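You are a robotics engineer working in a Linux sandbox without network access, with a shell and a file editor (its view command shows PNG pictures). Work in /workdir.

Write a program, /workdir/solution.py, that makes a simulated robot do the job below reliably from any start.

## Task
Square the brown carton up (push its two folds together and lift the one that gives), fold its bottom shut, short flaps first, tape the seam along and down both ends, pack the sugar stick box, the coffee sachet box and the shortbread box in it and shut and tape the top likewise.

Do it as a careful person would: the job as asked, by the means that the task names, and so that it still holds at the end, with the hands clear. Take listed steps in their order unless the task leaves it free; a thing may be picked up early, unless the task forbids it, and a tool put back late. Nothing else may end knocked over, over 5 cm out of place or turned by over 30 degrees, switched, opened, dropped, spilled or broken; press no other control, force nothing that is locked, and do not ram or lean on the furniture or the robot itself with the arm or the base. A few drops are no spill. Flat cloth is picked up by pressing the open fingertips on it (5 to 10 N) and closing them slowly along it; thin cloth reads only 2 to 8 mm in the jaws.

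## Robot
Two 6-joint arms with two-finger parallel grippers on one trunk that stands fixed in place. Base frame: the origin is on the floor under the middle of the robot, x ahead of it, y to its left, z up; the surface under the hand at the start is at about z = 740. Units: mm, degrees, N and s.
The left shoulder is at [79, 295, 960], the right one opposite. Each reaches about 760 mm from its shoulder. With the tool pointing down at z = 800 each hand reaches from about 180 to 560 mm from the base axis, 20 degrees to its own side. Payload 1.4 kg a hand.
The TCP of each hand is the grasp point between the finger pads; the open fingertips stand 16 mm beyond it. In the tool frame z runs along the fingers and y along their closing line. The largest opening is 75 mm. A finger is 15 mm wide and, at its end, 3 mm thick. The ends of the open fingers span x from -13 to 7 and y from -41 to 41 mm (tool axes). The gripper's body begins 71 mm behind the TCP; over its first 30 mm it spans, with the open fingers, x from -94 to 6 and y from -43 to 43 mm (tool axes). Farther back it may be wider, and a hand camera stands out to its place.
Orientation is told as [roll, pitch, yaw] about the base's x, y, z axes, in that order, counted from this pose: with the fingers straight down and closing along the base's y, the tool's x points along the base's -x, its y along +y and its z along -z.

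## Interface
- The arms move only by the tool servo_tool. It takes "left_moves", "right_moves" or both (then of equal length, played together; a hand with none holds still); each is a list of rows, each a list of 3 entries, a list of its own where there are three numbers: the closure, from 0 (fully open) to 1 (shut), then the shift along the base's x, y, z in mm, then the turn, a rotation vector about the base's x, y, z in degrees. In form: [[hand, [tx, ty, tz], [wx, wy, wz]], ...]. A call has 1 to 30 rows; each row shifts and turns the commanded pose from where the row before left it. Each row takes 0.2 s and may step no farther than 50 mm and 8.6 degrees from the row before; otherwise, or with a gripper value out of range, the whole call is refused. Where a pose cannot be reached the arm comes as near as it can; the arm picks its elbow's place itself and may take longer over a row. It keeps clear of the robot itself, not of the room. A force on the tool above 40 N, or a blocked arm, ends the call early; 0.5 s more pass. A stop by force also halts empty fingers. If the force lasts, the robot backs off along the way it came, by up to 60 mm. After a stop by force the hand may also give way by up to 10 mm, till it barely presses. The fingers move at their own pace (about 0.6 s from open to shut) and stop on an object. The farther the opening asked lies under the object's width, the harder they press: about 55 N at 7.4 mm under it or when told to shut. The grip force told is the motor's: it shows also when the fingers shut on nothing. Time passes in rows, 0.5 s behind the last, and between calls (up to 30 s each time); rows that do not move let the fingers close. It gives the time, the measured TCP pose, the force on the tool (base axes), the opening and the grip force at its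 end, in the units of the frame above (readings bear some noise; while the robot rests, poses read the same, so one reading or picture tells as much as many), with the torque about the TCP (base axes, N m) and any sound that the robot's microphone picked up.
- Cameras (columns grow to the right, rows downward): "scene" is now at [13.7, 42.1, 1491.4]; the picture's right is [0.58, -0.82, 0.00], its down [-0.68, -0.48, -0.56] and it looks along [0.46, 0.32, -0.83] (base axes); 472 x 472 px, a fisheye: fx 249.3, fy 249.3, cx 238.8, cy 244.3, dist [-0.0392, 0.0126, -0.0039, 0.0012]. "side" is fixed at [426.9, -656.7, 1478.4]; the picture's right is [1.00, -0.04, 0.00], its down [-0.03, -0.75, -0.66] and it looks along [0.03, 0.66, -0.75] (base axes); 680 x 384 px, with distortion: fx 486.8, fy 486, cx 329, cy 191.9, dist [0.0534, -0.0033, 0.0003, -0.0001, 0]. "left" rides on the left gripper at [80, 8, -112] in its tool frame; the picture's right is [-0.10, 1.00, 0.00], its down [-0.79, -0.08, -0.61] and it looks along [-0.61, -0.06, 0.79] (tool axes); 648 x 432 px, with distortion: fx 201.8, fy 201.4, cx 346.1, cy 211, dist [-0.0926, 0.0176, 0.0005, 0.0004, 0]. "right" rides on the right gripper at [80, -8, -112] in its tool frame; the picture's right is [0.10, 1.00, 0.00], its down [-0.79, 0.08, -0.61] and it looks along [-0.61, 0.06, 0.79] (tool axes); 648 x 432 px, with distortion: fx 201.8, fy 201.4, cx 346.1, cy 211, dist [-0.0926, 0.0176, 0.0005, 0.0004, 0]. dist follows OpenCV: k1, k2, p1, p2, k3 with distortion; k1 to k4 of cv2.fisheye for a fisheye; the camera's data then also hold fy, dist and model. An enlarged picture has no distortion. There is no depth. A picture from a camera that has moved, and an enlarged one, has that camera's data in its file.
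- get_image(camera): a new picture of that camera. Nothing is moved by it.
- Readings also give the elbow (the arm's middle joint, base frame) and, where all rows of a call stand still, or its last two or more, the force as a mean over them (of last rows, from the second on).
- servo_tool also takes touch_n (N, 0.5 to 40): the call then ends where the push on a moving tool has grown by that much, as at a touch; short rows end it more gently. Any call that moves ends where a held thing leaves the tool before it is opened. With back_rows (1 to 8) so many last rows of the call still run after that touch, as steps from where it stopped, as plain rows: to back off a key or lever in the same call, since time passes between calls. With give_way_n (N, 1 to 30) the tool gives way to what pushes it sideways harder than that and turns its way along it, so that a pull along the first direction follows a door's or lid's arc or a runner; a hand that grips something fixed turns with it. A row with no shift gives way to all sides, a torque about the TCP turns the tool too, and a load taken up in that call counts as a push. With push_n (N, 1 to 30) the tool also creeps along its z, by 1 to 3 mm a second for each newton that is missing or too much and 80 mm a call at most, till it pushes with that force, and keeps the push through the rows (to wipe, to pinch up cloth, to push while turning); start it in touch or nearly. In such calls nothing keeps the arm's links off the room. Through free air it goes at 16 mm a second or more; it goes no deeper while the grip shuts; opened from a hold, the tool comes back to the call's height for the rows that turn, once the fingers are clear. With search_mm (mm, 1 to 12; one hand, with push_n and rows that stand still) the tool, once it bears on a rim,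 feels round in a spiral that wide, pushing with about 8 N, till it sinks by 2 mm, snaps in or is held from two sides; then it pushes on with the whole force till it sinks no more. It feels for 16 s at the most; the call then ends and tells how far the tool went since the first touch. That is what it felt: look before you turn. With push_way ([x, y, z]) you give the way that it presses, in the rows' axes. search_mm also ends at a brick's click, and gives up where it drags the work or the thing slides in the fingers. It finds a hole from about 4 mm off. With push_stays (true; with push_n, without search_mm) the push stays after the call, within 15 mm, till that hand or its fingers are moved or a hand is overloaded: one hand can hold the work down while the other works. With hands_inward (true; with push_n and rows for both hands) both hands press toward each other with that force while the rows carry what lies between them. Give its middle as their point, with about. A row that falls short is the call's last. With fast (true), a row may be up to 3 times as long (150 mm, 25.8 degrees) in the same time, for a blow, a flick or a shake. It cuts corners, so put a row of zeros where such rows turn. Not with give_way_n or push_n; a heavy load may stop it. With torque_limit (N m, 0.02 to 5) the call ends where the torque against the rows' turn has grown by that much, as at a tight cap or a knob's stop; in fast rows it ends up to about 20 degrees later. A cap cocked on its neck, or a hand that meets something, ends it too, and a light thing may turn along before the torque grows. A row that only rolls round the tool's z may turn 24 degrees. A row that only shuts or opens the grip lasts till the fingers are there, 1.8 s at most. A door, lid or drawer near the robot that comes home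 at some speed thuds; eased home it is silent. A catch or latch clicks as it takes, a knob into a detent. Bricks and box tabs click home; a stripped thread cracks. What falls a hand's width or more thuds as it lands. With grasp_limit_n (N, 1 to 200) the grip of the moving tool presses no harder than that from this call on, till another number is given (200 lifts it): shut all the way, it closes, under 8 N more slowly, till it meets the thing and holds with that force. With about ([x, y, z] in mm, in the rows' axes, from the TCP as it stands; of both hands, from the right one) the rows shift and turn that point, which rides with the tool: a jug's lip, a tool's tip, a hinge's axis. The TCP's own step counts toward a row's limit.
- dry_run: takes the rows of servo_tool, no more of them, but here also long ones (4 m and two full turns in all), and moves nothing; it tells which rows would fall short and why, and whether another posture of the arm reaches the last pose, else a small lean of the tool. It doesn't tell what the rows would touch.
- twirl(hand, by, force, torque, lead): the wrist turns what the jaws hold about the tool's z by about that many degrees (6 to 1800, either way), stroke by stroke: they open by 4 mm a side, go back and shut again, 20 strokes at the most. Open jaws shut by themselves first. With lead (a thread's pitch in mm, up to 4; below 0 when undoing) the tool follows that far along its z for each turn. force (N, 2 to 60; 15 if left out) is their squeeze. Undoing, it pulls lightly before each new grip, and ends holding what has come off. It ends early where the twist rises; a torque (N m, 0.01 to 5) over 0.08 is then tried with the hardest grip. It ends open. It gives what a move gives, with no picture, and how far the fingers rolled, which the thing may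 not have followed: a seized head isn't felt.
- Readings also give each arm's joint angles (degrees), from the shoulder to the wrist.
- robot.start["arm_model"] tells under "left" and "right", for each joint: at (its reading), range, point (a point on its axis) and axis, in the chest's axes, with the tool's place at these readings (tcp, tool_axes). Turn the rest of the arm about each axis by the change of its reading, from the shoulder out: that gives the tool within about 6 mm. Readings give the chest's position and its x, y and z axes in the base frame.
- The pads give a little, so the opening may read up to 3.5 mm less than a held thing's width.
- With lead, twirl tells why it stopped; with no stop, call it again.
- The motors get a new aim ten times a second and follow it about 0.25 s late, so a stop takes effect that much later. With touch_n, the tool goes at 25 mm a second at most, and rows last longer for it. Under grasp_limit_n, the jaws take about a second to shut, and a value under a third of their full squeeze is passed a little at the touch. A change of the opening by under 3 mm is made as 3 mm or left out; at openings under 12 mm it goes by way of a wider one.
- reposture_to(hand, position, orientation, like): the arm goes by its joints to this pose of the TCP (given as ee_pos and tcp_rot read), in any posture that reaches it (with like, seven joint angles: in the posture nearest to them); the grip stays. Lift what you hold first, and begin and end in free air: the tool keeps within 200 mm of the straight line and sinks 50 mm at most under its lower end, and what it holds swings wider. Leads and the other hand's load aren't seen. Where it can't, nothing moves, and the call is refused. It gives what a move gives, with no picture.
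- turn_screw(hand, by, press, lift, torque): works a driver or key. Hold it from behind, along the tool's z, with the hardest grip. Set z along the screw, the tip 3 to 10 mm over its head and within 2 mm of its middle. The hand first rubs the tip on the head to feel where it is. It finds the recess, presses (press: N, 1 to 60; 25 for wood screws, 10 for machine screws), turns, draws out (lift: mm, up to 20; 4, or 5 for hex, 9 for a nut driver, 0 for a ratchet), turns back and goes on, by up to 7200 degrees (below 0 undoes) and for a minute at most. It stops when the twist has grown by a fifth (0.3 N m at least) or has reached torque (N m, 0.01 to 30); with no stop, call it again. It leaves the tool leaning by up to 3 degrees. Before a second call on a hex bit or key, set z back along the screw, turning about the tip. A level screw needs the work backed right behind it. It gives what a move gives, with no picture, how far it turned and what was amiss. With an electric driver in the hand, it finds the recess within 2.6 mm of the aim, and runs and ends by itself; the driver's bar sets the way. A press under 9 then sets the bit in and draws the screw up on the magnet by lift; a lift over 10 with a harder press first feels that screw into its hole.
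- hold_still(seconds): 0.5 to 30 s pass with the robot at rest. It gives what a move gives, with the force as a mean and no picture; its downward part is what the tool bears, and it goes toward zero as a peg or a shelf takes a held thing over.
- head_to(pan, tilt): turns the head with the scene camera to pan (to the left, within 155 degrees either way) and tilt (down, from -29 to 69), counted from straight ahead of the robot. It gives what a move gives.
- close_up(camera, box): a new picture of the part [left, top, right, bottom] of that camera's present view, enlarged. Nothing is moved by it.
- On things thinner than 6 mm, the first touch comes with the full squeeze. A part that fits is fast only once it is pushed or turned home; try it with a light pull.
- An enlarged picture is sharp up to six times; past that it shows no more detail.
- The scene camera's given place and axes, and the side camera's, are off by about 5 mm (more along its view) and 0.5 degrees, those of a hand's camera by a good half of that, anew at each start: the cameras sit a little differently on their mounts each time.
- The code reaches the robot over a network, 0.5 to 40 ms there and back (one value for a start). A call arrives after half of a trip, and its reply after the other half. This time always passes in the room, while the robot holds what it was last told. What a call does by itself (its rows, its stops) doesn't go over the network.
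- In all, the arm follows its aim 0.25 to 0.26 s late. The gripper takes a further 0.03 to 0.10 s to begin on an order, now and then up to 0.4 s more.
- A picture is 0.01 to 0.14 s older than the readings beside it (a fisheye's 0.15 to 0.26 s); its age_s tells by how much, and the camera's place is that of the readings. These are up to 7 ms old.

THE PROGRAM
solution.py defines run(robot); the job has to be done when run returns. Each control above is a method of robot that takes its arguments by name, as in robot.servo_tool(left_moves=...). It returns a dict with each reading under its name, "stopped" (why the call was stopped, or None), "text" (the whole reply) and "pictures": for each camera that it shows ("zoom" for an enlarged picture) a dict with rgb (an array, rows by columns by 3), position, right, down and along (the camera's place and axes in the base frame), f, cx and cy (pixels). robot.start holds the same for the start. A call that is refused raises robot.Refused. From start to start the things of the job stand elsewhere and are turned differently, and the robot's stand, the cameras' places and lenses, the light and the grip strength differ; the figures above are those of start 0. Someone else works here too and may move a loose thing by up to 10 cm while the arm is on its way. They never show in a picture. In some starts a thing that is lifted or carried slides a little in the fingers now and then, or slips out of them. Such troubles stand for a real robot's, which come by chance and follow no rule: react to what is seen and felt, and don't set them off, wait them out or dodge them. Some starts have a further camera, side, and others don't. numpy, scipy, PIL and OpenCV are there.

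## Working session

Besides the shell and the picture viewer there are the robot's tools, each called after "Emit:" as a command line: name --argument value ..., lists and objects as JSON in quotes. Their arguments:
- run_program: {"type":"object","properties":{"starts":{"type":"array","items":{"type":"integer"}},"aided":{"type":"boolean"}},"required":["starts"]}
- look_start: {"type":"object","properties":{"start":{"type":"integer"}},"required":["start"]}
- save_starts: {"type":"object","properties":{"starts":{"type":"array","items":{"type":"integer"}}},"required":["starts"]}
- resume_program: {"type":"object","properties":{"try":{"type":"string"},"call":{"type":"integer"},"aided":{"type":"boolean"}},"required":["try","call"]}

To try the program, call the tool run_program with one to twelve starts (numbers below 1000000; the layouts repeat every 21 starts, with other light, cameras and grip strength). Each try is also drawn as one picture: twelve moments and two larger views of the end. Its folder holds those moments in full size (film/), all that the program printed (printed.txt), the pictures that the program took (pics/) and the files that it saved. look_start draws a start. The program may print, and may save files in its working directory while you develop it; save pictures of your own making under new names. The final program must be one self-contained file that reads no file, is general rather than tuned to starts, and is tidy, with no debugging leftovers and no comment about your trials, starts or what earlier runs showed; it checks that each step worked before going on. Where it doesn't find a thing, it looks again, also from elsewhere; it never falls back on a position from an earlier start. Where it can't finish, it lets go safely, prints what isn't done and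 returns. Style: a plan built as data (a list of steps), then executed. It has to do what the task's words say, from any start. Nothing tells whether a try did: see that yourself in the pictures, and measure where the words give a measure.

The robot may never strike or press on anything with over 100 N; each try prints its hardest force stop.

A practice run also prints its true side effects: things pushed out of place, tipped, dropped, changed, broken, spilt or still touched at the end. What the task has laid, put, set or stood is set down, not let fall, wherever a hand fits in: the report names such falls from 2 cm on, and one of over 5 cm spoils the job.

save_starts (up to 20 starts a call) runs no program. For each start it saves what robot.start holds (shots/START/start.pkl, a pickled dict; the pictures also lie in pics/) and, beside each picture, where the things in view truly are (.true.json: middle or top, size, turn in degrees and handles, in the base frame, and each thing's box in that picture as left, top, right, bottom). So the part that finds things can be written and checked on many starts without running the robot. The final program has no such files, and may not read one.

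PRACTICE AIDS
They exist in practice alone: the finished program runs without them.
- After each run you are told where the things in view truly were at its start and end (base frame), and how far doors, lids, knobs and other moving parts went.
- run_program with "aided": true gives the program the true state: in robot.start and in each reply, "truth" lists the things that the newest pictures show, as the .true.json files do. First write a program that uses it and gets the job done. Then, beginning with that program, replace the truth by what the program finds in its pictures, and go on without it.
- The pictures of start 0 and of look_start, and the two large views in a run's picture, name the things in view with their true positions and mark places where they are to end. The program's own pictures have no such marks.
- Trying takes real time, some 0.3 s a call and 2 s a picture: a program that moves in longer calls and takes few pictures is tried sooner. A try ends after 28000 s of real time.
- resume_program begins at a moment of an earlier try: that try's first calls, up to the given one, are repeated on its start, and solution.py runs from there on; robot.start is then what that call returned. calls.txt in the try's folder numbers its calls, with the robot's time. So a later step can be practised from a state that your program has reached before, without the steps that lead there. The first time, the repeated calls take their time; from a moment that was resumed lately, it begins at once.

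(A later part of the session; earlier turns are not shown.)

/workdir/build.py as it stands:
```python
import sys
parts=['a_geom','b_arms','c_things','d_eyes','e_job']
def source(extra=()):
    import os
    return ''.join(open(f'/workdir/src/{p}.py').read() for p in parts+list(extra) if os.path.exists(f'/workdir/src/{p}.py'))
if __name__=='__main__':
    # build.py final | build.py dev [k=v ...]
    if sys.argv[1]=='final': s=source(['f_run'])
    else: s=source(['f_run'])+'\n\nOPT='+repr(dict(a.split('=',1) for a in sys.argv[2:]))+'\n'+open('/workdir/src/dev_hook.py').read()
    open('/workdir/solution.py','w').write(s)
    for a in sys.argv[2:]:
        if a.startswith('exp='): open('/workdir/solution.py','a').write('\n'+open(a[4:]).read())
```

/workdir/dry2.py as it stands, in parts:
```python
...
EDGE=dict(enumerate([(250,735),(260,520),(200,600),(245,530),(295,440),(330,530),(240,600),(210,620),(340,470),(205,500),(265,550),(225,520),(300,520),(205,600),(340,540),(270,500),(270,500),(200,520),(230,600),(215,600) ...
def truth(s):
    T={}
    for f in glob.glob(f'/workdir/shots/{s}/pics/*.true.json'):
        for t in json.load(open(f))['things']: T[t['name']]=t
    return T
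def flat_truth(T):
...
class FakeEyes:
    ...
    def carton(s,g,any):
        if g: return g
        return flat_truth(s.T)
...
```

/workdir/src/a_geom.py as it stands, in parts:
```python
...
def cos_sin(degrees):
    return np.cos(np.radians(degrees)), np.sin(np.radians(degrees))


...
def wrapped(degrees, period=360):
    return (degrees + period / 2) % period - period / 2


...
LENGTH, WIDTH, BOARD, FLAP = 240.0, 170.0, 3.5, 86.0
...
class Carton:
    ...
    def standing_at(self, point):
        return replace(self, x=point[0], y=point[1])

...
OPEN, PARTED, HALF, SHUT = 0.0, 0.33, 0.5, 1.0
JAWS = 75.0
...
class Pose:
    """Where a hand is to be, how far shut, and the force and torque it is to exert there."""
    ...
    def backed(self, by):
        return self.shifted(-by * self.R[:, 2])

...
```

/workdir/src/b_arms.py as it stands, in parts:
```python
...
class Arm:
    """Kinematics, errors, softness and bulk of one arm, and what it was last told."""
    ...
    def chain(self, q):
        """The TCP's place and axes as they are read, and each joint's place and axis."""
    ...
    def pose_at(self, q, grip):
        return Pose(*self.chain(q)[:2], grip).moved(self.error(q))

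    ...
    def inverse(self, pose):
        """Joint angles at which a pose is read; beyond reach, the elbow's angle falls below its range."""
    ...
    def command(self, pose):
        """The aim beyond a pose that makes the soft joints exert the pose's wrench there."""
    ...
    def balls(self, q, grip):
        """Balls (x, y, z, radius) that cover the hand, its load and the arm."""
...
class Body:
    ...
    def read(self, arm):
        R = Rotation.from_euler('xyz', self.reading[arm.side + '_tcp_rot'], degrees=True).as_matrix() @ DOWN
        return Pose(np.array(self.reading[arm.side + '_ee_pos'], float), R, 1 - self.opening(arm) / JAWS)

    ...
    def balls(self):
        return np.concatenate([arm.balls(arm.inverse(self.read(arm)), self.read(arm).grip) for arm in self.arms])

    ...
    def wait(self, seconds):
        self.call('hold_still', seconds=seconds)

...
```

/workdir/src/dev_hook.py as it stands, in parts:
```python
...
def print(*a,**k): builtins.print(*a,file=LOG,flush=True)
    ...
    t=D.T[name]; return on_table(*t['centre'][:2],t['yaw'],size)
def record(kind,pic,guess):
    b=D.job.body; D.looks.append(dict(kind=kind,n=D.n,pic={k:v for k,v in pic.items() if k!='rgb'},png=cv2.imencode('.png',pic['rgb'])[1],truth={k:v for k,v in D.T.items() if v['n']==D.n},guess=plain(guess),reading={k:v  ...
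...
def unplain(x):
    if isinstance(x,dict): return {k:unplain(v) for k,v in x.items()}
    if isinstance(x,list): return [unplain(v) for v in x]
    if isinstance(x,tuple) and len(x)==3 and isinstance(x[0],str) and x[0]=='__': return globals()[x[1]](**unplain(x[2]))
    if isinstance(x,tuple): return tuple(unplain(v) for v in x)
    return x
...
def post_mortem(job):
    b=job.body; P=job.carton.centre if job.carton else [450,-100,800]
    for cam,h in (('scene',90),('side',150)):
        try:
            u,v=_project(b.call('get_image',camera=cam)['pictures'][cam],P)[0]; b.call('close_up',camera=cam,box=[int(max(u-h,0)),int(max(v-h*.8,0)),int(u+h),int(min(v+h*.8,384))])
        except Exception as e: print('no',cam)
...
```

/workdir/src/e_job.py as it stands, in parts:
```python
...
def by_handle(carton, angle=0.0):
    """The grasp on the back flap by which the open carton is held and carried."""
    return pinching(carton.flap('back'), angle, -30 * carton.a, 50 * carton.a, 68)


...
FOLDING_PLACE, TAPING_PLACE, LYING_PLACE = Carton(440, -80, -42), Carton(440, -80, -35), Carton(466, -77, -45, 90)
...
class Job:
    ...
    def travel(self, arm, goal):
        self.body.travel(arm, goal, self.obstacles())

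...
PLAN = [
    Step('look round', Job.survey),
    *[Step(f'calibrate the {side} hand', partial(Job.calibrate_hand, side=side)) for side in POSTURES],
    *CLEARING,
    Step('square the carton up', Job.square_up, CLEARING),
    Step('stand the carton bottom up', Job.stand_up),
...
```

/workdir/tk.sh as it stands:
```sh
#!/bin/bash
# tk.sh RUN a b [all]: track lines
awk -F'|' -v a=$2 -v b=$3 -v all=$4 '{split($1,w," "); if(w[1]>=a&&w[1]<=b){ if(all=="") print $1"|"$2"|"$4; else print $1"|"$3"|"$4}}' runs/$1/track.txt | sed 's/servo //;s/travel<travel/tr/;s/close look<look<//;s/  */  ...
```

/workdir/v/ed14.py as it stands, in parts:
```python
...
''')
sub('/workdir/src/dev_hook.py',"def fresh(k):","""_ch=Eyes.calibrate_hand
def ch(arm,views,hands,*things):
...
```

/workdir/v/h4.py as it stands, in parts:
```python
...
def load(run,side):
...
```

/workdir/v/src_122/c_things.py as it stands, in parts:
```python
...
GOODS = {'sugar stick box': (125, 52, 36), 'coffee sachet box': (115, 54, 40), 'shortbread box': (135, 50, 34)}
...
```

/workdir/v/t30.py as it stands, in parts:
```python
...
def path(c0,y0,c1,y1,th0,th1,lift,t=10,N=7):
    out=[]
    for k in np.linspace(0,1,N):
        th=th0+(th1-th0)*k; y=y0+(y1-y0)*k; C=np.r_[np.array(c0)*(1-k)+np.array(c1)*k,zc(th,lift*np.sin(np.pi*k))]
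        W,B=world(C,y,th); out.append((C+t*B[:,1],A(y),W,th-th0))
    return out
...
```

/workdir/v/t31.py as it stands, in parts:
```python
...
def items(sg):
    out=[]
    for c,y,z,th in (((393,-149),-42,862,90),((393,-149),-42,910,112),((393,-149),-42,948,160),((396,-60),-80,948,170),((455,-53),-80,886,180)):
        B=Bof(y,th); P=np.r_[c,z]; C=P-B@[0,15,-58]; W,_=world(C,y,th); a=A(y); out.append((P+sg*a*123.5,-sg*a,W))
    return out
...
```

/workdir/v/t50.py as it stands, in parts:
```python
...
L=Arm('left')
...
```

View /workdir/v/a.png

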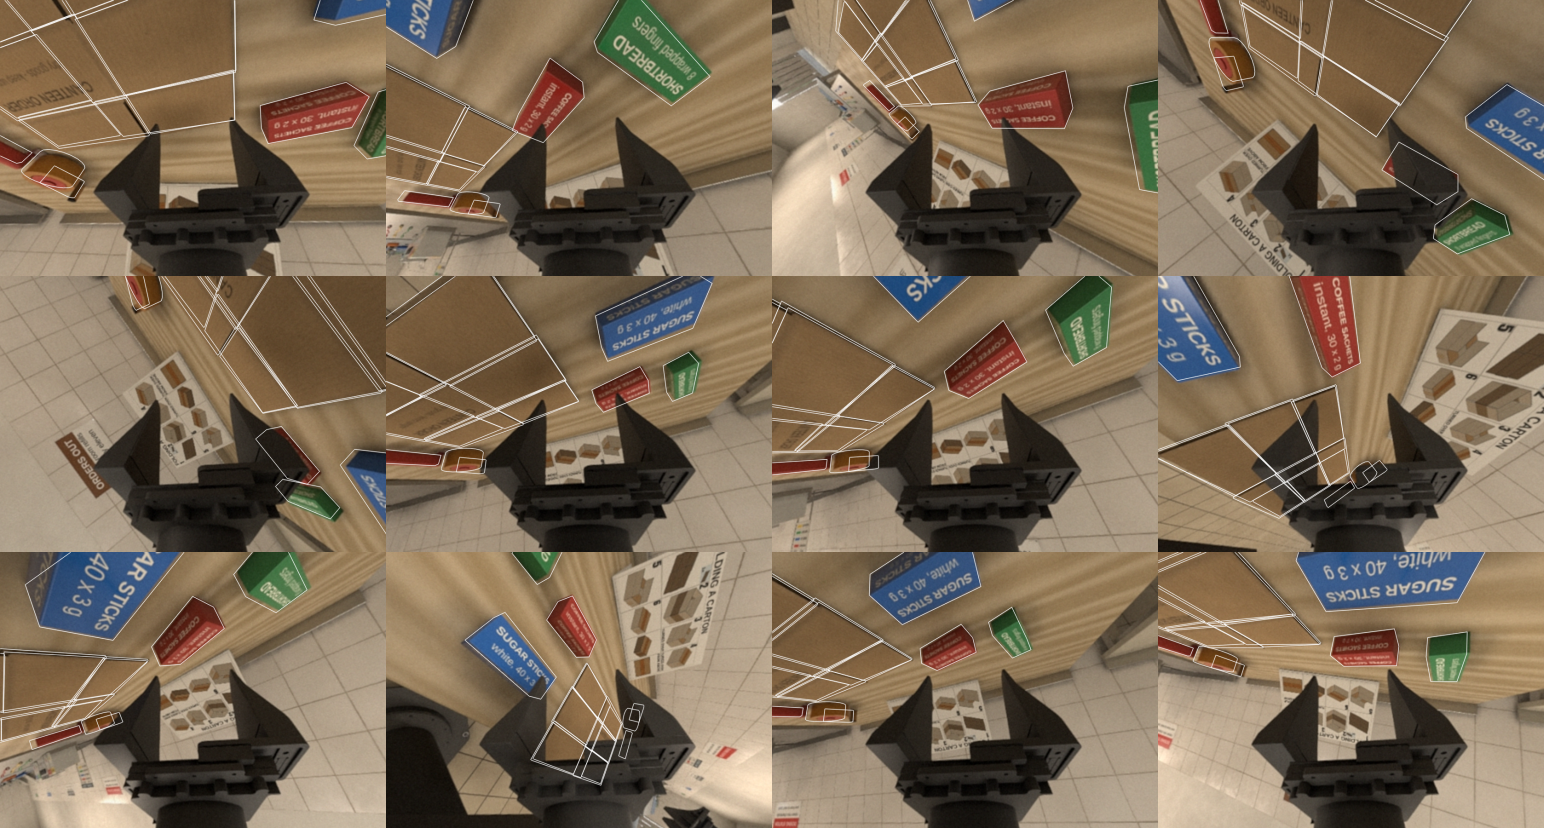

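```bash
cd /workdir; cat > v/x5.py <<'EOF'
def probe(self):
    b=self.body; arm=self.left
    for q in [(45, 65, 30, 75, 90, 40),(45, 65, 30, 65, 90, 40),(45, 65, 30, 55, 90, 40),(45, 55, 50, 65, 90, 40),(25, 45, 70, 65, 90, 0),(25, 45, 70, 75, 90, 0),(25, 45, 70, 55, 90, 0)]:
        self.travel(arm,arm.pose_at(np.array(q,float),OPEN)); b.wait(.5); r=b.reading
        print(q,{k:v for k,v in r.items() if k.startswith('left') and ('joint' in k or 'force' in k or 'moment' in k)},arm.inverse(b.read(arm)))
        if q[3]==75 and q[0]==45: post_mortem(self)
PLAN[1].action=probe
EOF
python3 build.py dev upto=2 exp=v/x5.py
```

```text
(no output)
```

Emit:
run_program --starts '[11]' --aided true

```text
start 11: the program ran to its end; ended at 32 s after 30 calls; force stops 1, the hardest at 40 N; side effects: none; picture: runs/128_start11/film.png
truly, at the start (base frame, mm): brown carton middle [366.0, -137.0, 742.0], turned -88.0 degrees; sugar stick box middle [342.0, 131.0, 758.0], turned -89.0 degrees; brown carton inside top [321.0, -139.0, 828.0], turned -88.0 degrees; coffee sachet box middle [489.0, 90.0, 760.0], turned -80.0 degrees; shortbread box middle [533.0, 239.0, 757.0], turned -163.0 degrees; brown carton left wall middle [364.0, -102.0, 749.0], turned to 2.0 degrees (shut 90.0, open 0.0); brown carton front bottom flap middle [272.0, -141.0, 742.0], turned to 0.0 degrees (shut 90.0, open 0.0); brown carton left bottom flap middle [274.0, -106.0, 749.0], turned to 0.0 degrees (shut 90.0, open 0.0); brown carton front top flap middle [459.0, -133.0, 742.0], turned to 0.0 degrees (shut 90.0, open 0.0); brown carton left top flap middle [454.0, -98.0, 749.0], turned to 0.0 degrees (shut 90.0, open 0.0); brown carton back wall middle [373.0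, -306.0, 752.0], turned to 178.0 degrees (shut 90.0, open 0.0); brown carton back bottom flap middle [279.0, -310.0, 752.0], turned to 0.0 degrees (shut 90.0, open 0.0); brown carton back top flap middle [467.0, -303.0, 752.0], turned to 0.0 degrees (shut 90.0, open 0.0); red tape gun middle [540.0, -490.0, 769.0], turned 9.0 degrees
truly, at the end (base frame, mm): brown carton middle [366.0, -137.0, 742.0], turned -88.0 degrees; sugar stick box middle [342.0, 131.0, 758.0], turned -89.0 degrees; brown carton inside top [321.0, -139.0, 828.0], turned -88.0 degrees; coffee sachet box middle [489.0, 90.0, 760.0], turned -80.0 degrees; shortbread box middle [533.0, 239.0, 757.0], turned -163.0 degrees; brown carton left top flap middle [454.0, -98.0, 749.0], turned to 0.0 degrees (shut 90.0, open 0.0); brown carton left wall middle [364.0, -102.0, 749.0], turned to 2.0 degrees (shut 90.0, open 0.0); brown carton front top flap middle [459.0, -133.0, 742.0], turned to 0.0 degrees (shut 90.0, open 0.0); brown carton right bottom flap middle [284.0, -345.0, 745.0], turned to -0.0 degrees (shut 90.0, open 0.0); brown carton back bottom flap middle [279.0, -310.0, 752.0], turned to 0.0 degrees (shut 90.0, open 0.0); brown carton left bottom flap middle [274.0, -106.0, 749.0], turned to 0.0 degrees (shut 90.0, open 0.0); brown carton back wall middle [373.0, -306.0, 752.0], turned to 178.0 degrees (shut 90.0, open 0.0); brown carton front bottom flap middle [272.0, -141.0, 742.0], turned to 0.0 degrees (shut 90.0, open 0.0); red tape gun middle [540.0, -490.0, 769.0], turned 9.0 degrees; brown carton back top flap middle [467.0, -303.0, 752.0], turned to 0.0 degrees (shut 90.0, open 0.0); leaflet middle [821.0, -129.0, 873.0], turned -99.0 degrees
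truly, parts that move: brown carton left wall turns from 90 (shut) to 0 (open) degrees: 2 at the start, 2 to 2 on the way, 2 at the end; brown carton front bottom flap turns from 90 (shut) to 0 (open) degrees: 0 at the start, 0 to 0 on the way, 0 at the end; brown carton left bottom flap turns from 90 (shut) to 0 (open) degrees: 0 at the start, 0 to 0 on the way, 0 at the end; brown carton front top flap turns from 90 (shut) to 0 (open) degrees: 0 at the start, 0 to 0 on the way, 0 at the end; brown carton left top flap turns from 90 (shut) to 0 (open) degrees: 0 at the start, 0 to 0 on the way, 0 at the end; brown carton back wall turns from 90 (shut) to 0 (open) degrees: 178 at the start, 178 to 178 on the way, 178 at the end; brown carton back bottom flap turns from 90 (shut) to 0 (open) degrees: 0 at the start, 0 to 0 on the way, 0 at the end; brown carton back top flap turns from 90 (shut) to 0 (open) degrees: 0 at the start, 0 to 0 on the way, 0 at the end
0 troubles | 1 #29 t=32 calibrate the left hand: (370,-222) yaw | stops 0
```

```bash
cd /workdir; cat runs/128*/log.txt | cut -c1-260; ls runs/128*/pics | grep png | tail -8; cat v/sh.py
```

```text
   see 7 calibrate [0.6 1.7 4. ] [-0.41, -0.1, 0.32]
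   see 8 room 240.0 502.0 [(array([ 830., -135.]), np.float64(490.0))]
0 #11 t=9 look round: (370,-222) yaw -88 tip 90 al 2   
(45, 65, 30, 75, 90, 40) {'left_wrist_force': [11.4, -11.3, 0.6], 'left_mean force': [-14.08, 14.22, -7.09], 'left_moment': [0.04, -0.05, -0.01], 'left_finger_force': 0.1, 'left_joint angles': [45.1, 65.0, 0.0, 34.5, 65.6, 90.2, 40.1]} [45.1 64.9 34.7 65.5 90.
(45, 65, 30, 65, 90, 40) {'left_wrist_force': [-2.8, 1.2, -0.9], 'left_mean force': [-2.73, 2.77, -0.94], 'left_moment': [0.03, 0.0, 0.05], 'left_finger_force': 0.0, 'left_joint angles': [45.1, 64.4, 0.0, 35.2, 56.3, 90.3, 40.1]} [45.1 64.4 35.4 56.1 90.3 40.1
(45, 65, 30, 55, 90, 40) {'left_wrist_force': [-0.8, 0.9, -1.1], 'left_mean force': [1.6, -1.75, -0.22], 'left_moment': [0.04, -0.03, 0.01], 'left_finger_force': 0.1, 'left_joint angles': [45.1, 65.4, 0.0, 35.2, 45.9, 90.3, 40.0]} [45.1 65.4 35.1 46.  90.3 40.
(45, 55, 50, 65, 90, 40) {'left_wrist_force': [5.8, -5.1, 1.4], 'left_mean force': [7.23, -7.23, 1.27], 'left_moment': [0.04, 0.01, 0.02], 'left_finger_force': 0.0, 'left_joint angles': [45.1, 55.9, 0.0, 51.6, 58.2, 89.8, 40.0]} [45.1 55.9 51.5 58.2 89.8 40. ]
(25, 45, 70, 65, 90, 0) {'left_wrist_force': [2.1, -2.0, -0.8], 'left_mean force': [1.64, -1.14, -0.03], 'left_moment': [0.04, 0.06, 0.03], 'left_finger_force': 0.0, 'left_joint angles': [24.8, 47.1, 0.0, 69.4, 60.8, 87.4, -0.3]} [24.8 47.  69.6 60.6 87.4 -0.3
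(25, 45, 70, 75, 90, 0) {'left_wrist_force': [1.0, -0.9, 0.3], 'left_mean force': [0.71, 0.0, -0.82], 'left_moment': [0.0, -0.05, -0.03], 'left_finger_force': 0.0, 'left_joint angles': [24.9, 46.8, 0.0, 69.2, 70.6, 87.3, -0.2]} [24.9 46.8 69.2 70.6 87.2 -0.3]
(25, 45, 70, 55, 90, 0) {'left_wrist_force': [0.8, -0.6, 1.2], 'left_mean force': [2.13, -1.01, 0.8], 'left_moment': [-0.04, 0.04, 0.02], 'left_finger_force': 0.1, 'left_joint angles': [24.8, 46.6, 0.0, 70.3, 49.8, 87.3, -0.2]} [24.8 46.6 70.3 49.8 87.2 -0.3]
1 #29 t=32 calibrate the left hand: (370,-222) yaw -88 tip 90 al 2   
010_zoom.png
011_zoom.png
012_zoom.png
016_scene.png
017_zoom.png
018_side.png
019_zoom.png
034_zoom.png
"""sh.py RUN [scale] [cols] [names...]: contact sheet of a run's pictures"""
import sys,glob,cv2,numpy as np
run=sys.argv[1]; H=int(sys.argv[2]); cols=int(sys.argv[3]); fs=sorted(glob.glob(f'/workdir/runs/{run}/pics/*.png'))
sel=[f for n in sys.argv[4:] for f in fs if n in f.split('/')[-1]]
ims=[]
for f in sel:
    im=cv2.imread(f); im=cv2.resize(im,(int(im.shape[1]*H/im.shape[0]),H),interpolation=cv2.INTER_CUBIC); cv2.putText(im,f.split('/')[-1][:-4],(3,14),0,.5,(0,255,255),1); ims.append(im)
rows=[np.hstack(ims[i:i+cols]) for i in range(0,len(ims),cols)]; W=max(r.shape[1] for r in rows)
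cv2.imwrite('/workdir/v/a.png',np.vstack([np.pad(r,((0,0),(0,W-r.shape[1]),(0,0))) for r in rows]))
```

```bash
cd /workdir; ./tk.sh 127_start11 320 327 | cut -c1-160; grep -E "^32[2-6] " runs/127_start11/calls.txt | cut -c1-300; python3 v/sh.py 127_start11 420 3 $(ls runs/127_start11/pics | grep png | grep -A3 -m1 "$(ls runs/127_start11/pics | grep '_side.png' | sed -n 1,2p | tail -1)" | head -0) $(ls runs/127_start11/pics | grep png | grep -B1 -A1 '_side.png' | grep zoom | head -4); ls runs/127_start11/pics | grep '_side.png'
```

```text
320 tr<approach | (438,-92) yaw -37 l90 r90 f90 b90 | l[270,-15,879]0 r[536,-244,869]0
321 carton | (438,-92) yaw -37 l90 r90 f90 b90 | l[270,-15,879]0 r[536,-244,869]0
322 together<lay_down | (439,-90) yaw -37 l90 r90 f90 b90 | l[301,-38,879]0 r[505,-216,864]0
323 together<lay_down | (444,-91) yaw -36 l90 r90 f90 b90 | l[315,-44,883]0 r[506,-212,869]0
324 together<lay_down | (458,-85) yaw -41 tip -88 dz 9 l90 r90 f90 b90 | l[362,8,903]0 r[532,-186,903]0
325 together<lay_down | (462,-82) yaw -41 tip -90 l90 r90 f90 b90 | l[359,19,878]0 r[545,-185,891]0
326 together<lay_down | (462,-81) yaw -41 tip -90 l90 r90 f90 b90 | l[359,19,877]0 r[545,-183,889]0
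327 get_i post_mortem | (462,-81) yaw -41 tip -90 l90 r90 f90 b90 | l[359,19,877]0 r[545,-183,889]0
322 668.9 s servo_tool
323 671.9 s servo_tool
324 678.4 s servo_tool
325 680.1 s servo_tool
326 684.8 s servo_tool
000_side.png
374_side.png
433_side.png
452_side.png
471_side.png
490_side.png
509_side.png
```

View /workdir/v/a.png

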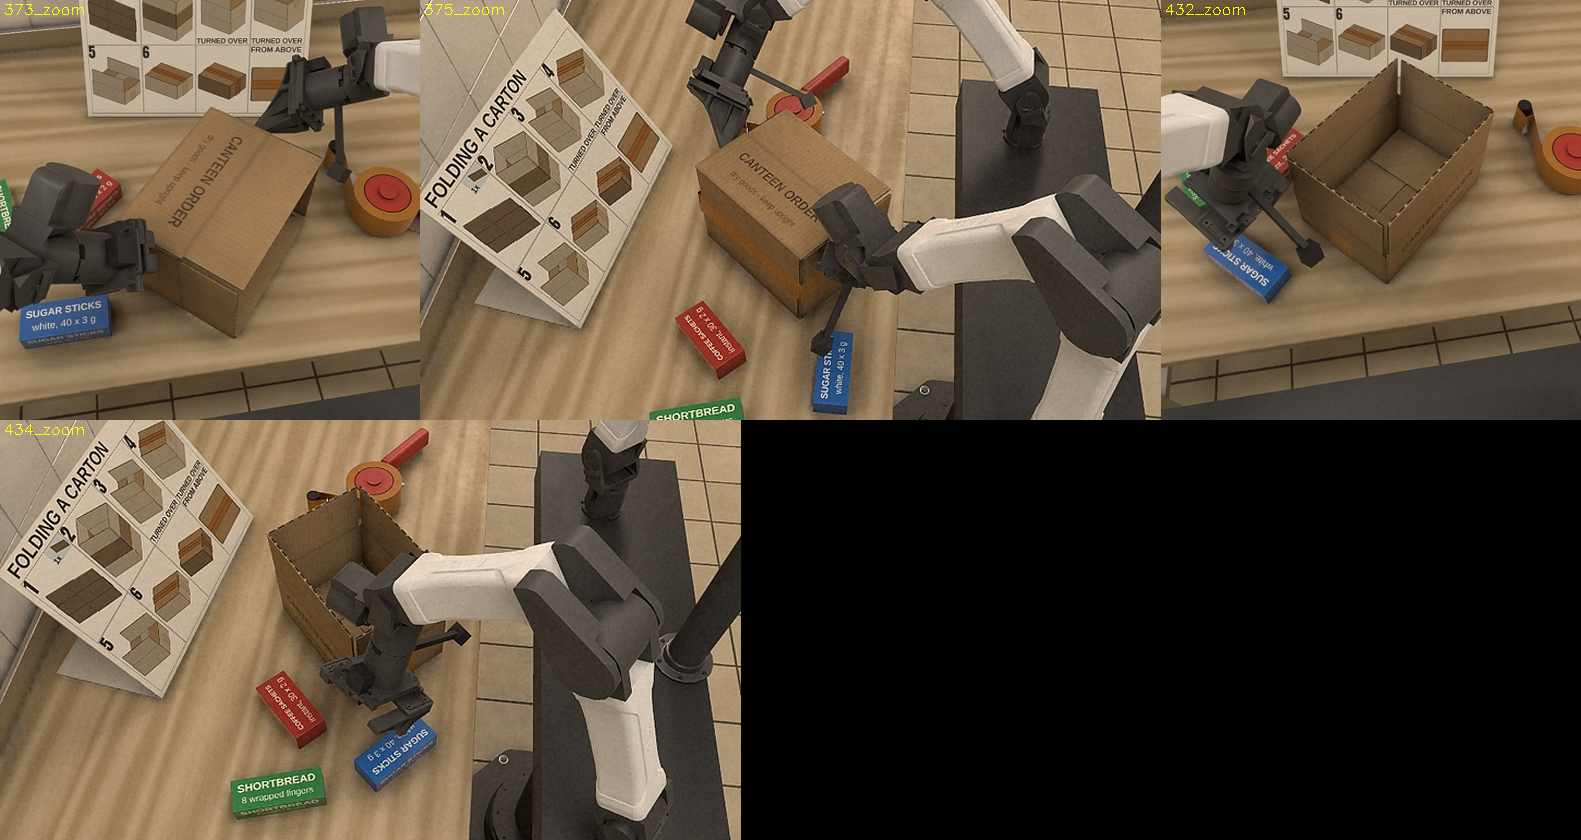

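```bash
cd /workdir; ./tk.sh 127_start12 378 420 all | sed 's/red[^ ]* //;s/sug[^ ]* //;s/cof[^ ]* //' | cut -c1-190; echo; ./tk.sh 127_start13 311 316 | cut -c1-250; grep -m3 "^31[45] " runs/127_start13/track.txt | sed 's/.*|//' | cut -c1-500; grep -m3 "^388 " runs/127_start12/track.txt | sed 's/.*|//' | cut -c1-500
```

```text
378 carton | sho[591,324,757]136 | l[261,522,985]74 r[256,-521,974]75
379 shows_inside | sho[591,324,757]136 | l[261,522,985]74 r[256,-521,974]75
380 goods | sho[591,324,757]136 | l[261,522,985]74 r[256,-521,974]75
381 goods | sho[591,324,757]136 | l[261,522,985]74 r[256,-521,974]75
382 tr<approach | sho[591,324,757]136 | l[585,330,841]74 r[256,-521,974]75
383 goods | sho[591,324,757]136 | l[585,330,841]74 r[256,-521,974]75
384 take_box<put_in<pack | sho[591,324,757]136 | l[586,331,777]74 r[256,-521,974]75
385 take_box<put_in<pack | sho[592,324,757]136 | l[585,331,773]45 r[256,-521,974]75
386 take_box<put_in<pack | sho[593,325,823]136 | l[585,332,840]45 r[256,-521,974]75
387 carton | sho[593,326,823]136 | l[585,332,840]45 r[256,-521,974]75
388 tr<put_in | sho[370,-55,1385]113 | l[361,-32,1373]45 r[256,-521,974]75 left hand out of reach, approached as far as the arm can: row 30
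389 tr<put_in | sho[435,-85,1002]138 | l[422,-69,1013]45 r[256,-521,974]75
390 put_in<pack | sho[449,-107,893]139 | l[435,-96,906]45 r[256,-521,975]75
391 settle<set_box_down<put_in | sho[443,-121,877]139 | l[429,-110,890]45 r[256,-521,975]75
392 get_i post_mortem | sho[443,-121,877]139 | l[429,-110,890]45 r[256,-521,975]75
393 close post_mortem | sho[443,-121,877]139 | l[429,-110,890]45 r[256,-521,975]75
394 get_i post_mortem | sho[443,-121,877]139 | l[429,-110,890]45 r[256,-521,975]75
395 close post_mortem | sho[443,-121,877]139 | l[429,-110,890]45 r[256,-521,975]75
396 let_go | sho[443,-121,877]139 | l[429,-110,890]45 r[227,-509,1033]75
397 let_go | sho[434,-116,973]139 | l[420,-103,984]45 r[227,-509,1033]75
398 rise<let_go | sho[431,-114,961]139 | l[417,-100,973]45 r[227,-509,1033]75
399 tr<put_box | sho[613,294,1284]99 | l[599,302,1279]45 r[227,-509,1034]75
400 tr<put_box | sho[586,328,848]135 | l[576,333,863]45 r[227,-509,1034]75
401 settle<set_box_down<put_box | sho[586,328,825]135 | l[577,335,839]45 r[227,-510,1033]75
402 tr<park | sho[587,330,757]135 | l[255,529,1007]75 r[227,-510,1034]75
403 tr<park | sho[587,330,757]135 | l[255,529,1007]75 r[256,-520,980]75
404 carton | sho[587,330,757]135 | l[255,529,1007]75 r[256,-520,980]75
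405 shows_inside | sho[587,330,757]135 | l[255,529,1007]75 r[256,-520,980]75
406 goods | sho[587,330,757]135 | l[255,529,1007]75 r[256,-520,980]75
407 goods | sho[587,330,757]135 | l[255,529,1007]75 r[256,-520,980]75
408 tr<approach | sho[587,330,757]135 | l[558,376,879]30 r[256,-520,980]75
409 goods | sho[587,330,757]135 | l[558,376,879]30 r[256,-520,980]75
410 drag_nearer<tidy_goods<pack | sho[587,330,757]135 | l[534,369,793]30 r[256,-520,980]75
411 drag_nearer<tidy_goods<pack | sho[586,330,757]135 | l[469,417,780]30 r[256,-520,980]75
412 drag_nearer<tidy_goods<pack | sho[586,330,757]135 | l[509,417,861]30 r[256,-520,979]75
413 tr<park | sho[586,330,757]135 | l[257,530,1007]75 r[256,-520,979]75
414 goods | sho[586,330,757]135 | l[257,530,1007]75 r[256,-520,979]75
415 goods | sho[586,330,757]135 | l[257,530,1007]75 r[256,-520,979]75
416 tr<approach | sho[586,330,757]135 | l[558,374,879]30 r[256,-520,979]75
417 goods | sho[586,330,757]135 | l[558,374,879]30 r[256,-520,979]75
418 drag_nearer<tidy_goods<pack | sho[586,330,757]135 | l[533,371,792]30 r[256,-520,979]75
419 drag_nearer<tidy_goods<pack | sho[585,330,757]135 | l[467,416,780]30 r[256,-520,979]75
420 drag_nearer<tidy_goods<pack | sho[585,330,757]135 | l[506,415,863]30 r[256,-520,979]75

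311 carton | (462,-85) yaw -37 tip 90 ? | l[261,517,981]75 r[260,-515,979]75
312 carton | (462,-85) yaw -37 tip 90 ? | l[261,517,981]75 r[260,-515,979]75
313 tr<approach | (462,-85) yaw -37 tip 90 ? | l[448,26,1224]75 r[260,-515,978]75
314 tr<approach | (462,-85) yaw -37 tip 90 | l[289,-168,944]75 r[260,-515,978]75 left hand out of reach, approached as far as the arm can: row 22 (row 22: the arm would meet the other arm; short by 18
315 tr<approach | (462,-85) yaw -37 tip 90 | l[289,-166,940]75 r[260,-515,978]75 left hand out of reach, approached as far as the arm can: row 1 (row 1: the arm would meet the other arm; short by 10.0
316 get_i post_mortem | (462,-85) yaw -37 tip 90 | l[289,-166,940]75 r[260,-515,978]75
 l[289,-168,944]75 r[260,-515,978]75 left hand out of reach, approached as far as the arm can: row 22 (row 22: the arm would meet the other arm; short by 18.0 mm and 4.0 degrees)
 l[289,-166,940]75 r[260,-515,978]75 left hand out of reach, approached as far as the arm can: row 1 (row 1: the arm would meet the other arm; short by 10.0 mm and 2.0 degrees)
 l[361,-32,1373]45 r[256,-521,974]75 left hand out of reach, approached as far as the arm can: row 30 (row 30: the arm is stretched; short by 14.0 mm and 1.0 degrees)
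```

```bash
cd /workdir; cat > v/t1.py <<'EOF'
import sys; sys.path.insert(0,'/workdir')
from dry2 import *
import pickle
exec(open('src/dev_hook.py').read().split('def record')[1].split('#EYES')[0].split('\n',2)[2])
S=pickle.load(open('runs/127_start13/states.pkl','rb')); k=max(n for n in S if n<313); st=unplain(S[k]); L,R=Arm('left'),Arm('right'); L.__dict__.update(st['arms'][0]); R.__dict__.update(st['arms'][1])
def tipped(carton, by):
    c, s = cos_sin(by); shift = np.cross(Z, carton.a) * (carton.foot * (1 - c) + (WIDTH / 2 + BOARD) * s - by / 2)
    return replace(carton, tip=90 - by).standing_at(carton.centre + shift)
def under(carton, by,hooked=20):
    R = by_handle(tipped(carton, hooked)).R
    return Pose(by_handle(tipped(carton, by)).p + np.interp(by, (0, hooked), (-12, JAWS / 2 - 4)) * R[:, 1], R, OPEN)
print(st['job']['carton'])
for c in (st['job']['carton'],replace(LYING_PLACE,floored=True),replace(LYING_PLACE,floored=True,yaw=-52),replace(LYING_PLACE,floored=True,yaw=-52,y=-60,x=475)):
  for back in (75,50,0):
    P=under(c,0).backed(back); A=L.command(P); q=L.inverse(A); B=Arm('left').balls(q,OPEN); pl=R.chain(R.inverse(R.aim))[2]; U=np.r_[np.linspace(pl[0]-100*Z,pl[0],5),np.linspace(pl[1],pl[2],15),np.linspace(pl[2],pl[3],15)]
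    d=np.linalg.norm(B[:,None,:3]-U,axis=-1)-B[:,3:]; i,j=np.unravel_index(d.argmin(),d.shape); print(round(c.yaw),back,A.p.round(),q.round(),'gap',d.min().round(),B[i].round(),U[j].round())
EOF
python3 v/t1.py; grep -n "def body" -A14 geo.py; ./tk.sh 127_start14 150 168 all | sed 's/red[^ ]* //;s/sho[^ ]* //;s/cof[^ ]* //' | cut -c1-190; grep room runs/127_start14/log.txt
```

```text
Carton(x=455.69321271625483, y=-84.63950783855888, yaw=-37.29272260565304, tip=90, corner=90.0, floored=True, flaps={'left': 0.0, 'right': 0.0, 'front': 0.0, 'back': 0.0})
-37 75 [ 278. -176.  929.] [ 84.  57.  60.  36. 167.  -8.] gap 57.0 [ 118. -218.  977.   45.] [  60. -300.  960.]
-37 50 [ 302. -175.  924.] [ 81.  56.  64.  24. 165. -17.] gap 72.0 [ 142. -218.  972.   45.] [  60. -300.  960.]
-37 0 [ 351. -174.  913.] [ 76.  58.  67.   6. 162. -31.] gap 109.0 [ 191. -217.  961.   45.] [  72. -316.  960.]
-45 75 [ 277. -143.  929.] [ 83.  42.  93.  -3. 162. -30.] gap 101.0 [ 114. -165.  977.   45.] [  60. -300.  960.]
-45 50 [ 302. -146.  924.] [ 81.  44.  93. -10. 160. -36.] gap 109.0 [ 138. -168.  972.   45.] [  60. -300.  960.]
-45 0 [ 351. -152.  914.] [ 75.  48.  90. -19. 156. -44.] gap 134.0 [ 187. -174.  961.   45.] [  60. -300.  960.]
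-52 75 [ 271. -120.  930.] [ 84.  34. 110. -23. 157. -42.] gap 140.0 [ 106. -122.  977.   45.] [  60. -300.  960.]
-52 50 [ 295. -125.  925.] [ 81.  37. 108. -27. 154. -46.] gap 141.0 [ 130. -128.  972.   45.] [  60. -300.  960.]
-52 0 [ 343. -137.  914.] [ 75.  42. 103. -32. 149. -51.] gap 154.0 [ 178. -140.  961.   45.] [  60. -300.  960.]
-52 75 [ 280. -102.  930.] [ 82.  32. 115. -27. 156. -44.] gap 158.0 [ 115. -105.  977.   45.] [  60. -300.  960.]
-52 50 [ 304. -108.  925.] [ 79.  34. 113. -31. 153. -47.] gap 160.0 [ 139. -111.  972.   45.] [  60. -300.  960.]
-52 0 [ 352. -120.  914.] [ 73.  40. 107. -36. 148. -52.] gap 173.0 [ 187. -123.  961.   45.] [  60. -300.  960.]
150 goods | sug[714,-152,758]-48 | l[259,520,979]75 r[259,-521,980]75
151 goods | sug[714,-152,758]-48 | l[259,520,979]75 r[259,-521,980]75
152 tr<approach | sug[714,-152,758]-48 | l[259,520,979]75 r[742,-181,854]30
153 goods | sug[714,-152,758]-48 | l[259,520,979]75 r[742,-181,854]30
154 drag_nearer<tidy_goods | sug[714,-152,758]-48 | l[259,520,979]75 r[741,-183,795]30
155 drag_nearer<tidy_goods | sug[708,-153,758]-52 | l[259,520,979]75 r[718,-253,766]30
156 drag_nearer<tidy_goods | sug[708,-153,758]-52 | l[259,520,979]75 r[675,-273,760]30
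157 drag_nearer<tidy_goods | sug[708,-153,758]-52 | l[259,520,979]75 r[684,-278,839]30
158 tr<park | sug[708,-153,758]-52 | l[259,520,979]75 r[257,-522,977]75
159 goods | sug[708,-153,758]-52 | l[259,520,979]75 r[257,-522,977]75
160 goods | sug[708,-153,758]-52 | l[259,520,979]75 r[257,-522,977]75
161 tr<approach | sug[708,-153,758]-52 | l[259,520,979]75 r[734,-185,846]30
162 goods | sug[708,-153,758]-52 | l[259,520,979]75 r[734,-185,846]30
163 drag_nearer<tidy_goods | sug[709,-153,758]-52 | l[259,520,979]75 r[730,-185,794]30
164 drag_nearer<tidy_goods | sug[672,-238,758]-81 | l[259,520,979]75 r[681,-277,793]30
165 drag_nearer<tidy_goods | sug[671,-238,758]-81 | l[259,520,979]75 r[675,-276,848]30
166 tr<park | sug[671,-238,758]-81 | l[259,520,979]75 r[255,-522,976]75
167 goods | sug[671,-238,758]-81 | l[259,520,979]75 r[255,-522,976]75
168 goods | sug[671,-238,758]-81 | l[259,520,979]75 r[255,-522,976]75
   see 8 room 344.0 402.0 [(array([ 930., -205.]), np.float64(410.0))]
```

View /workdir/runs/127_start14/film.png

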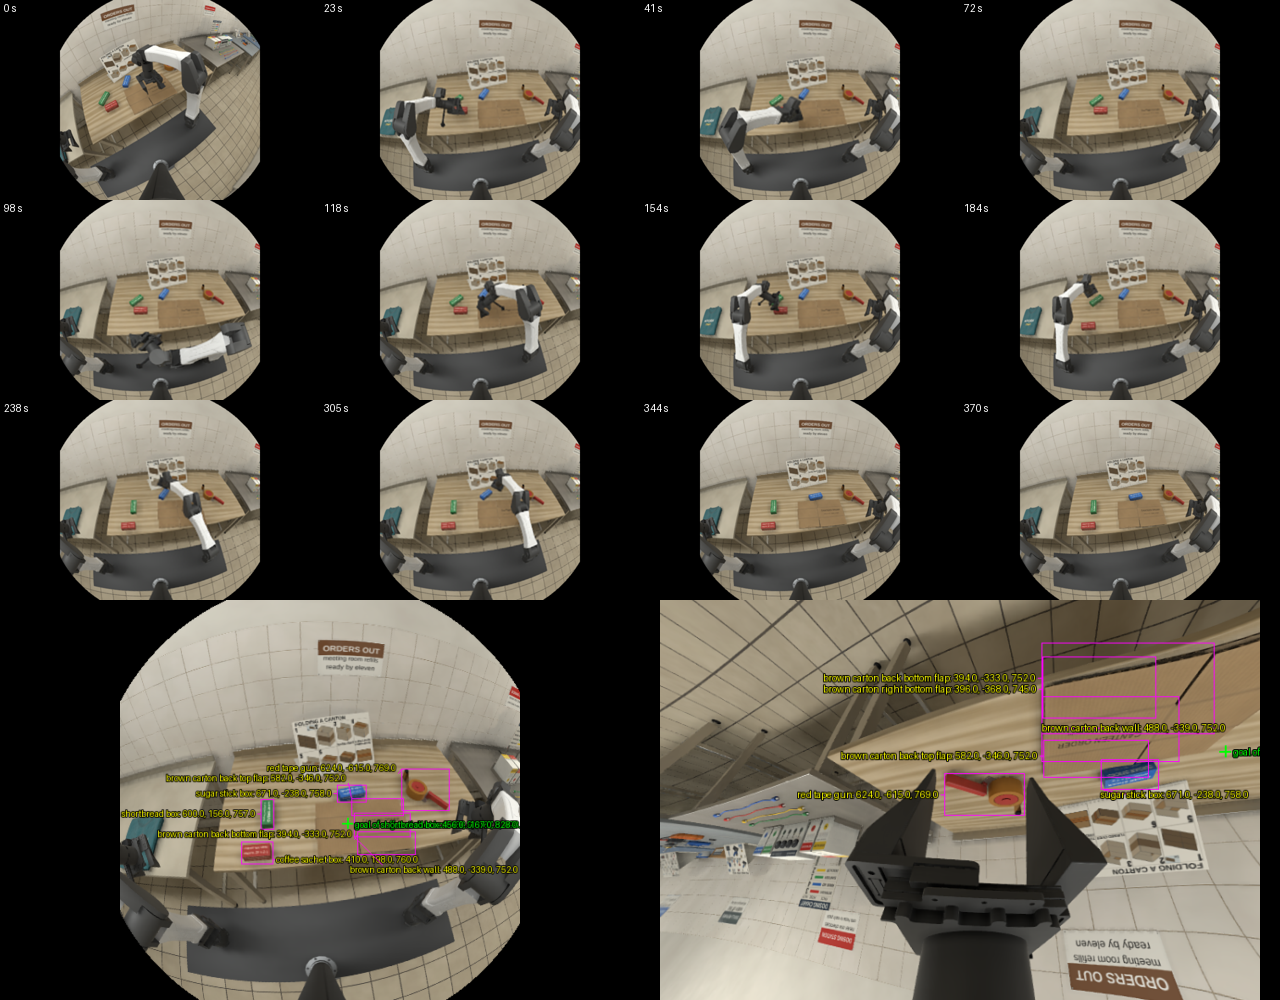

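```bash
cd /workdir; ./tk.sh 127_start14 104 152 all | grep -v "goods |\|park" | sed 's/red[^ ]* //;s/<tidy_goods//' | cut -c1-190; python3 - <<'EOF'
import sys; sys.path.insert(0,'/workdir')
from dry2 import *
for S in range(21):
    T=truth(S); c=flat_truth(T); print(S,EDGE[S],f'carton({c.x:.0f},{c.y:.0f},{c.yaw:.0f})',*[f"{k[:3]}({T[k]['centre'][0]:.0f},{T[k]['centre'][1]:.0f},{wrapped(T[k]['yaw'],180):.0f})d{np.hypot(T[k]['centre'][0]-60,T[k]['centre'][1]-300):.0f}" for k in GOODS])
EOF
```

```text
107 tr<put_box | sug[718,-134,758]-38 cof[414,193,834]-90 sho[672,132,757]129 | l[420,206,844]50 r[259,-510,976]75
108 settle<set_box_down<put_box | sug[718,-134,758]-38 cof[415,193,813]-90 sho[672,132,757]129 | l[421,206,824]50 r[259,-510,976]75
109 settle<set_box_down<put_box | sug[718,-134,758]-38 cof[412,195,807]-90 sho[672,132,757]129 | l[418,208,817]50 r[259,-510,976]75
115 tr<approach | sug[718,-134,758]-38 cof[410,198,760]-90 sho[672,132,757]129 | l[655,177,847]30 r[259,-511,976]75
123 tr<approach | sug[718,-134,758]-38 cof[410,198,760]-90 sho[646,147,757]136 | l[639,154,839]75 r[259,-510,976]75
128 tr<put_box | sug[718,-134,758]-38 cof[410,198,760]-90 sho[603,157,823]180 | l[586,152,834]45 r[259,-510,976]75
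129 settle<set_box_down<put_box | sug[718,-134,758]-38 cof[410,198,760]-90 sho[605,157,807]180 | l[588,151,817]45 r[259,-510,976]75
130 settle<set_box_down<put_box | sug[718,-134,758]-38 cof[410,198,760]-90 sho[602,157,801]180 | l[585,151,812]45 r[259,-510,976]75
136 tr<approach | sug[718,-134,758]-38 cof[410,198,760]-90 sho[600,156,757]180 | l[260,520,980]75 r[748,-156,850]30
144 tr<approach | sug[718,-150,758]-45 cof[410,198,760]-90 sho[600,156,757]180 | l[259,520,979]75 r[746,-178,849]30
152 tr<approach | sug[714,-152,758]-48 cof[410,198,760]-90 sho[600,156,757]180 | l[259,520,979]75 r[742,-181,854]30
0 (250, 735) carton(412,-130,-94) sug(376,278,-68)d317 cof(395,153,-14)d366 sho(524,367,-8)d469
1 (260, 520) carton(475,-145,-88) sug(330,179,31)d296 cof(462,197,83)d415 sho(582,190,12)d533
2 (200, 600) carton(338,-130,-90) sug(318,294,85)d258 cof(410,192,-80)d366 sho(564,231,-20)d509
3 (245, 530) carton(495,-100,-90) sug(438,166,31)d401 cof(497,315,73)d437 sho(648,229,-46)d592
4 (295, 440) carton(474,-286,-102) sug(353,84,23)d364 cof(551,236,-35)d495 sho(474,52,-87)d483
5 (330, 530) carton(485,-254,-81) sug(483,202,11)d434 cof(754,114,80)d718 sho(615,42,88)d612
6 (240, 600) carton(446,-86,-123) sug(317,215,2)d271 cof(440,288,-81)d380 sho(564,182,5)d518
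7 (210, 620) carton(467,-138,-89) sug(324,317,-13)d265 cof(484,147,-59)d451 sho(641,289,-82)d581
8 (340, 470) carton(486,-306,-95) sug(482,182,-76)d438 cof(521,38,-25)d530 sho(616,170,24)d571
9 (205, 500) carton(368,-255,-77) sug(351,130,-59)d337 cof(514,32,-85)d527 sho(654,10,23)d661
10 (265, 550) carton(429,-141,-104) sug(338,262,-71)d281 cof(448,211,-69)d398 sho(539,277,89)d480
11 (225, 520) carton(367,-222,-88) sug(342,131,-89)d329 cof(489,90,-80)d478 sho(533,239,17)d477
12 (300, 520) carton(495,-100,-90) sug(373,221,-7)d323 cof(495,245,-90)d438 sho(629,278,-27)d569
13 (205, 600) carton(395,-150,-90) sug(281,173,49)d255 cof(392,293,7)d332 sho(590,183,-11)d543
14 (340, 540) carton(496,-254,-95) sug(718,-134,-38)d788 cof(550,93,86)d532 sho(672,132,-51)d635
15 (270, 500) carton(478,-204,-67) sug(386,101,-63)d382 cof(429,273,-13)d370 sho(605,224,-76)d550
16 (270, 500) carton(467,-231,-82) sug(340,111,45)d338 cof(509,90,-84)d496 sho(620,212,19)d567
17 (200, 520) carton(337,-158,-89) sug(271,160,81)d253 cof(377,213,-65)d329 sho(530,179,88)d485
18 (230, 600) carton(372,-168,-90) sug(338,159,81)d312 cof(447,171,-47)d408 sho(595,96,4)d573
19 (215, 600) carton(488,-213,-69) sug(308,67,-78)d340 cof(484,119,-74)d461 sho(437,260,26)d379
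20 (270, 460) carton(532,-191,-60) sug(393,172,87)d357 cof(537,129,74)d507 sho(675,168,-6)d629
```

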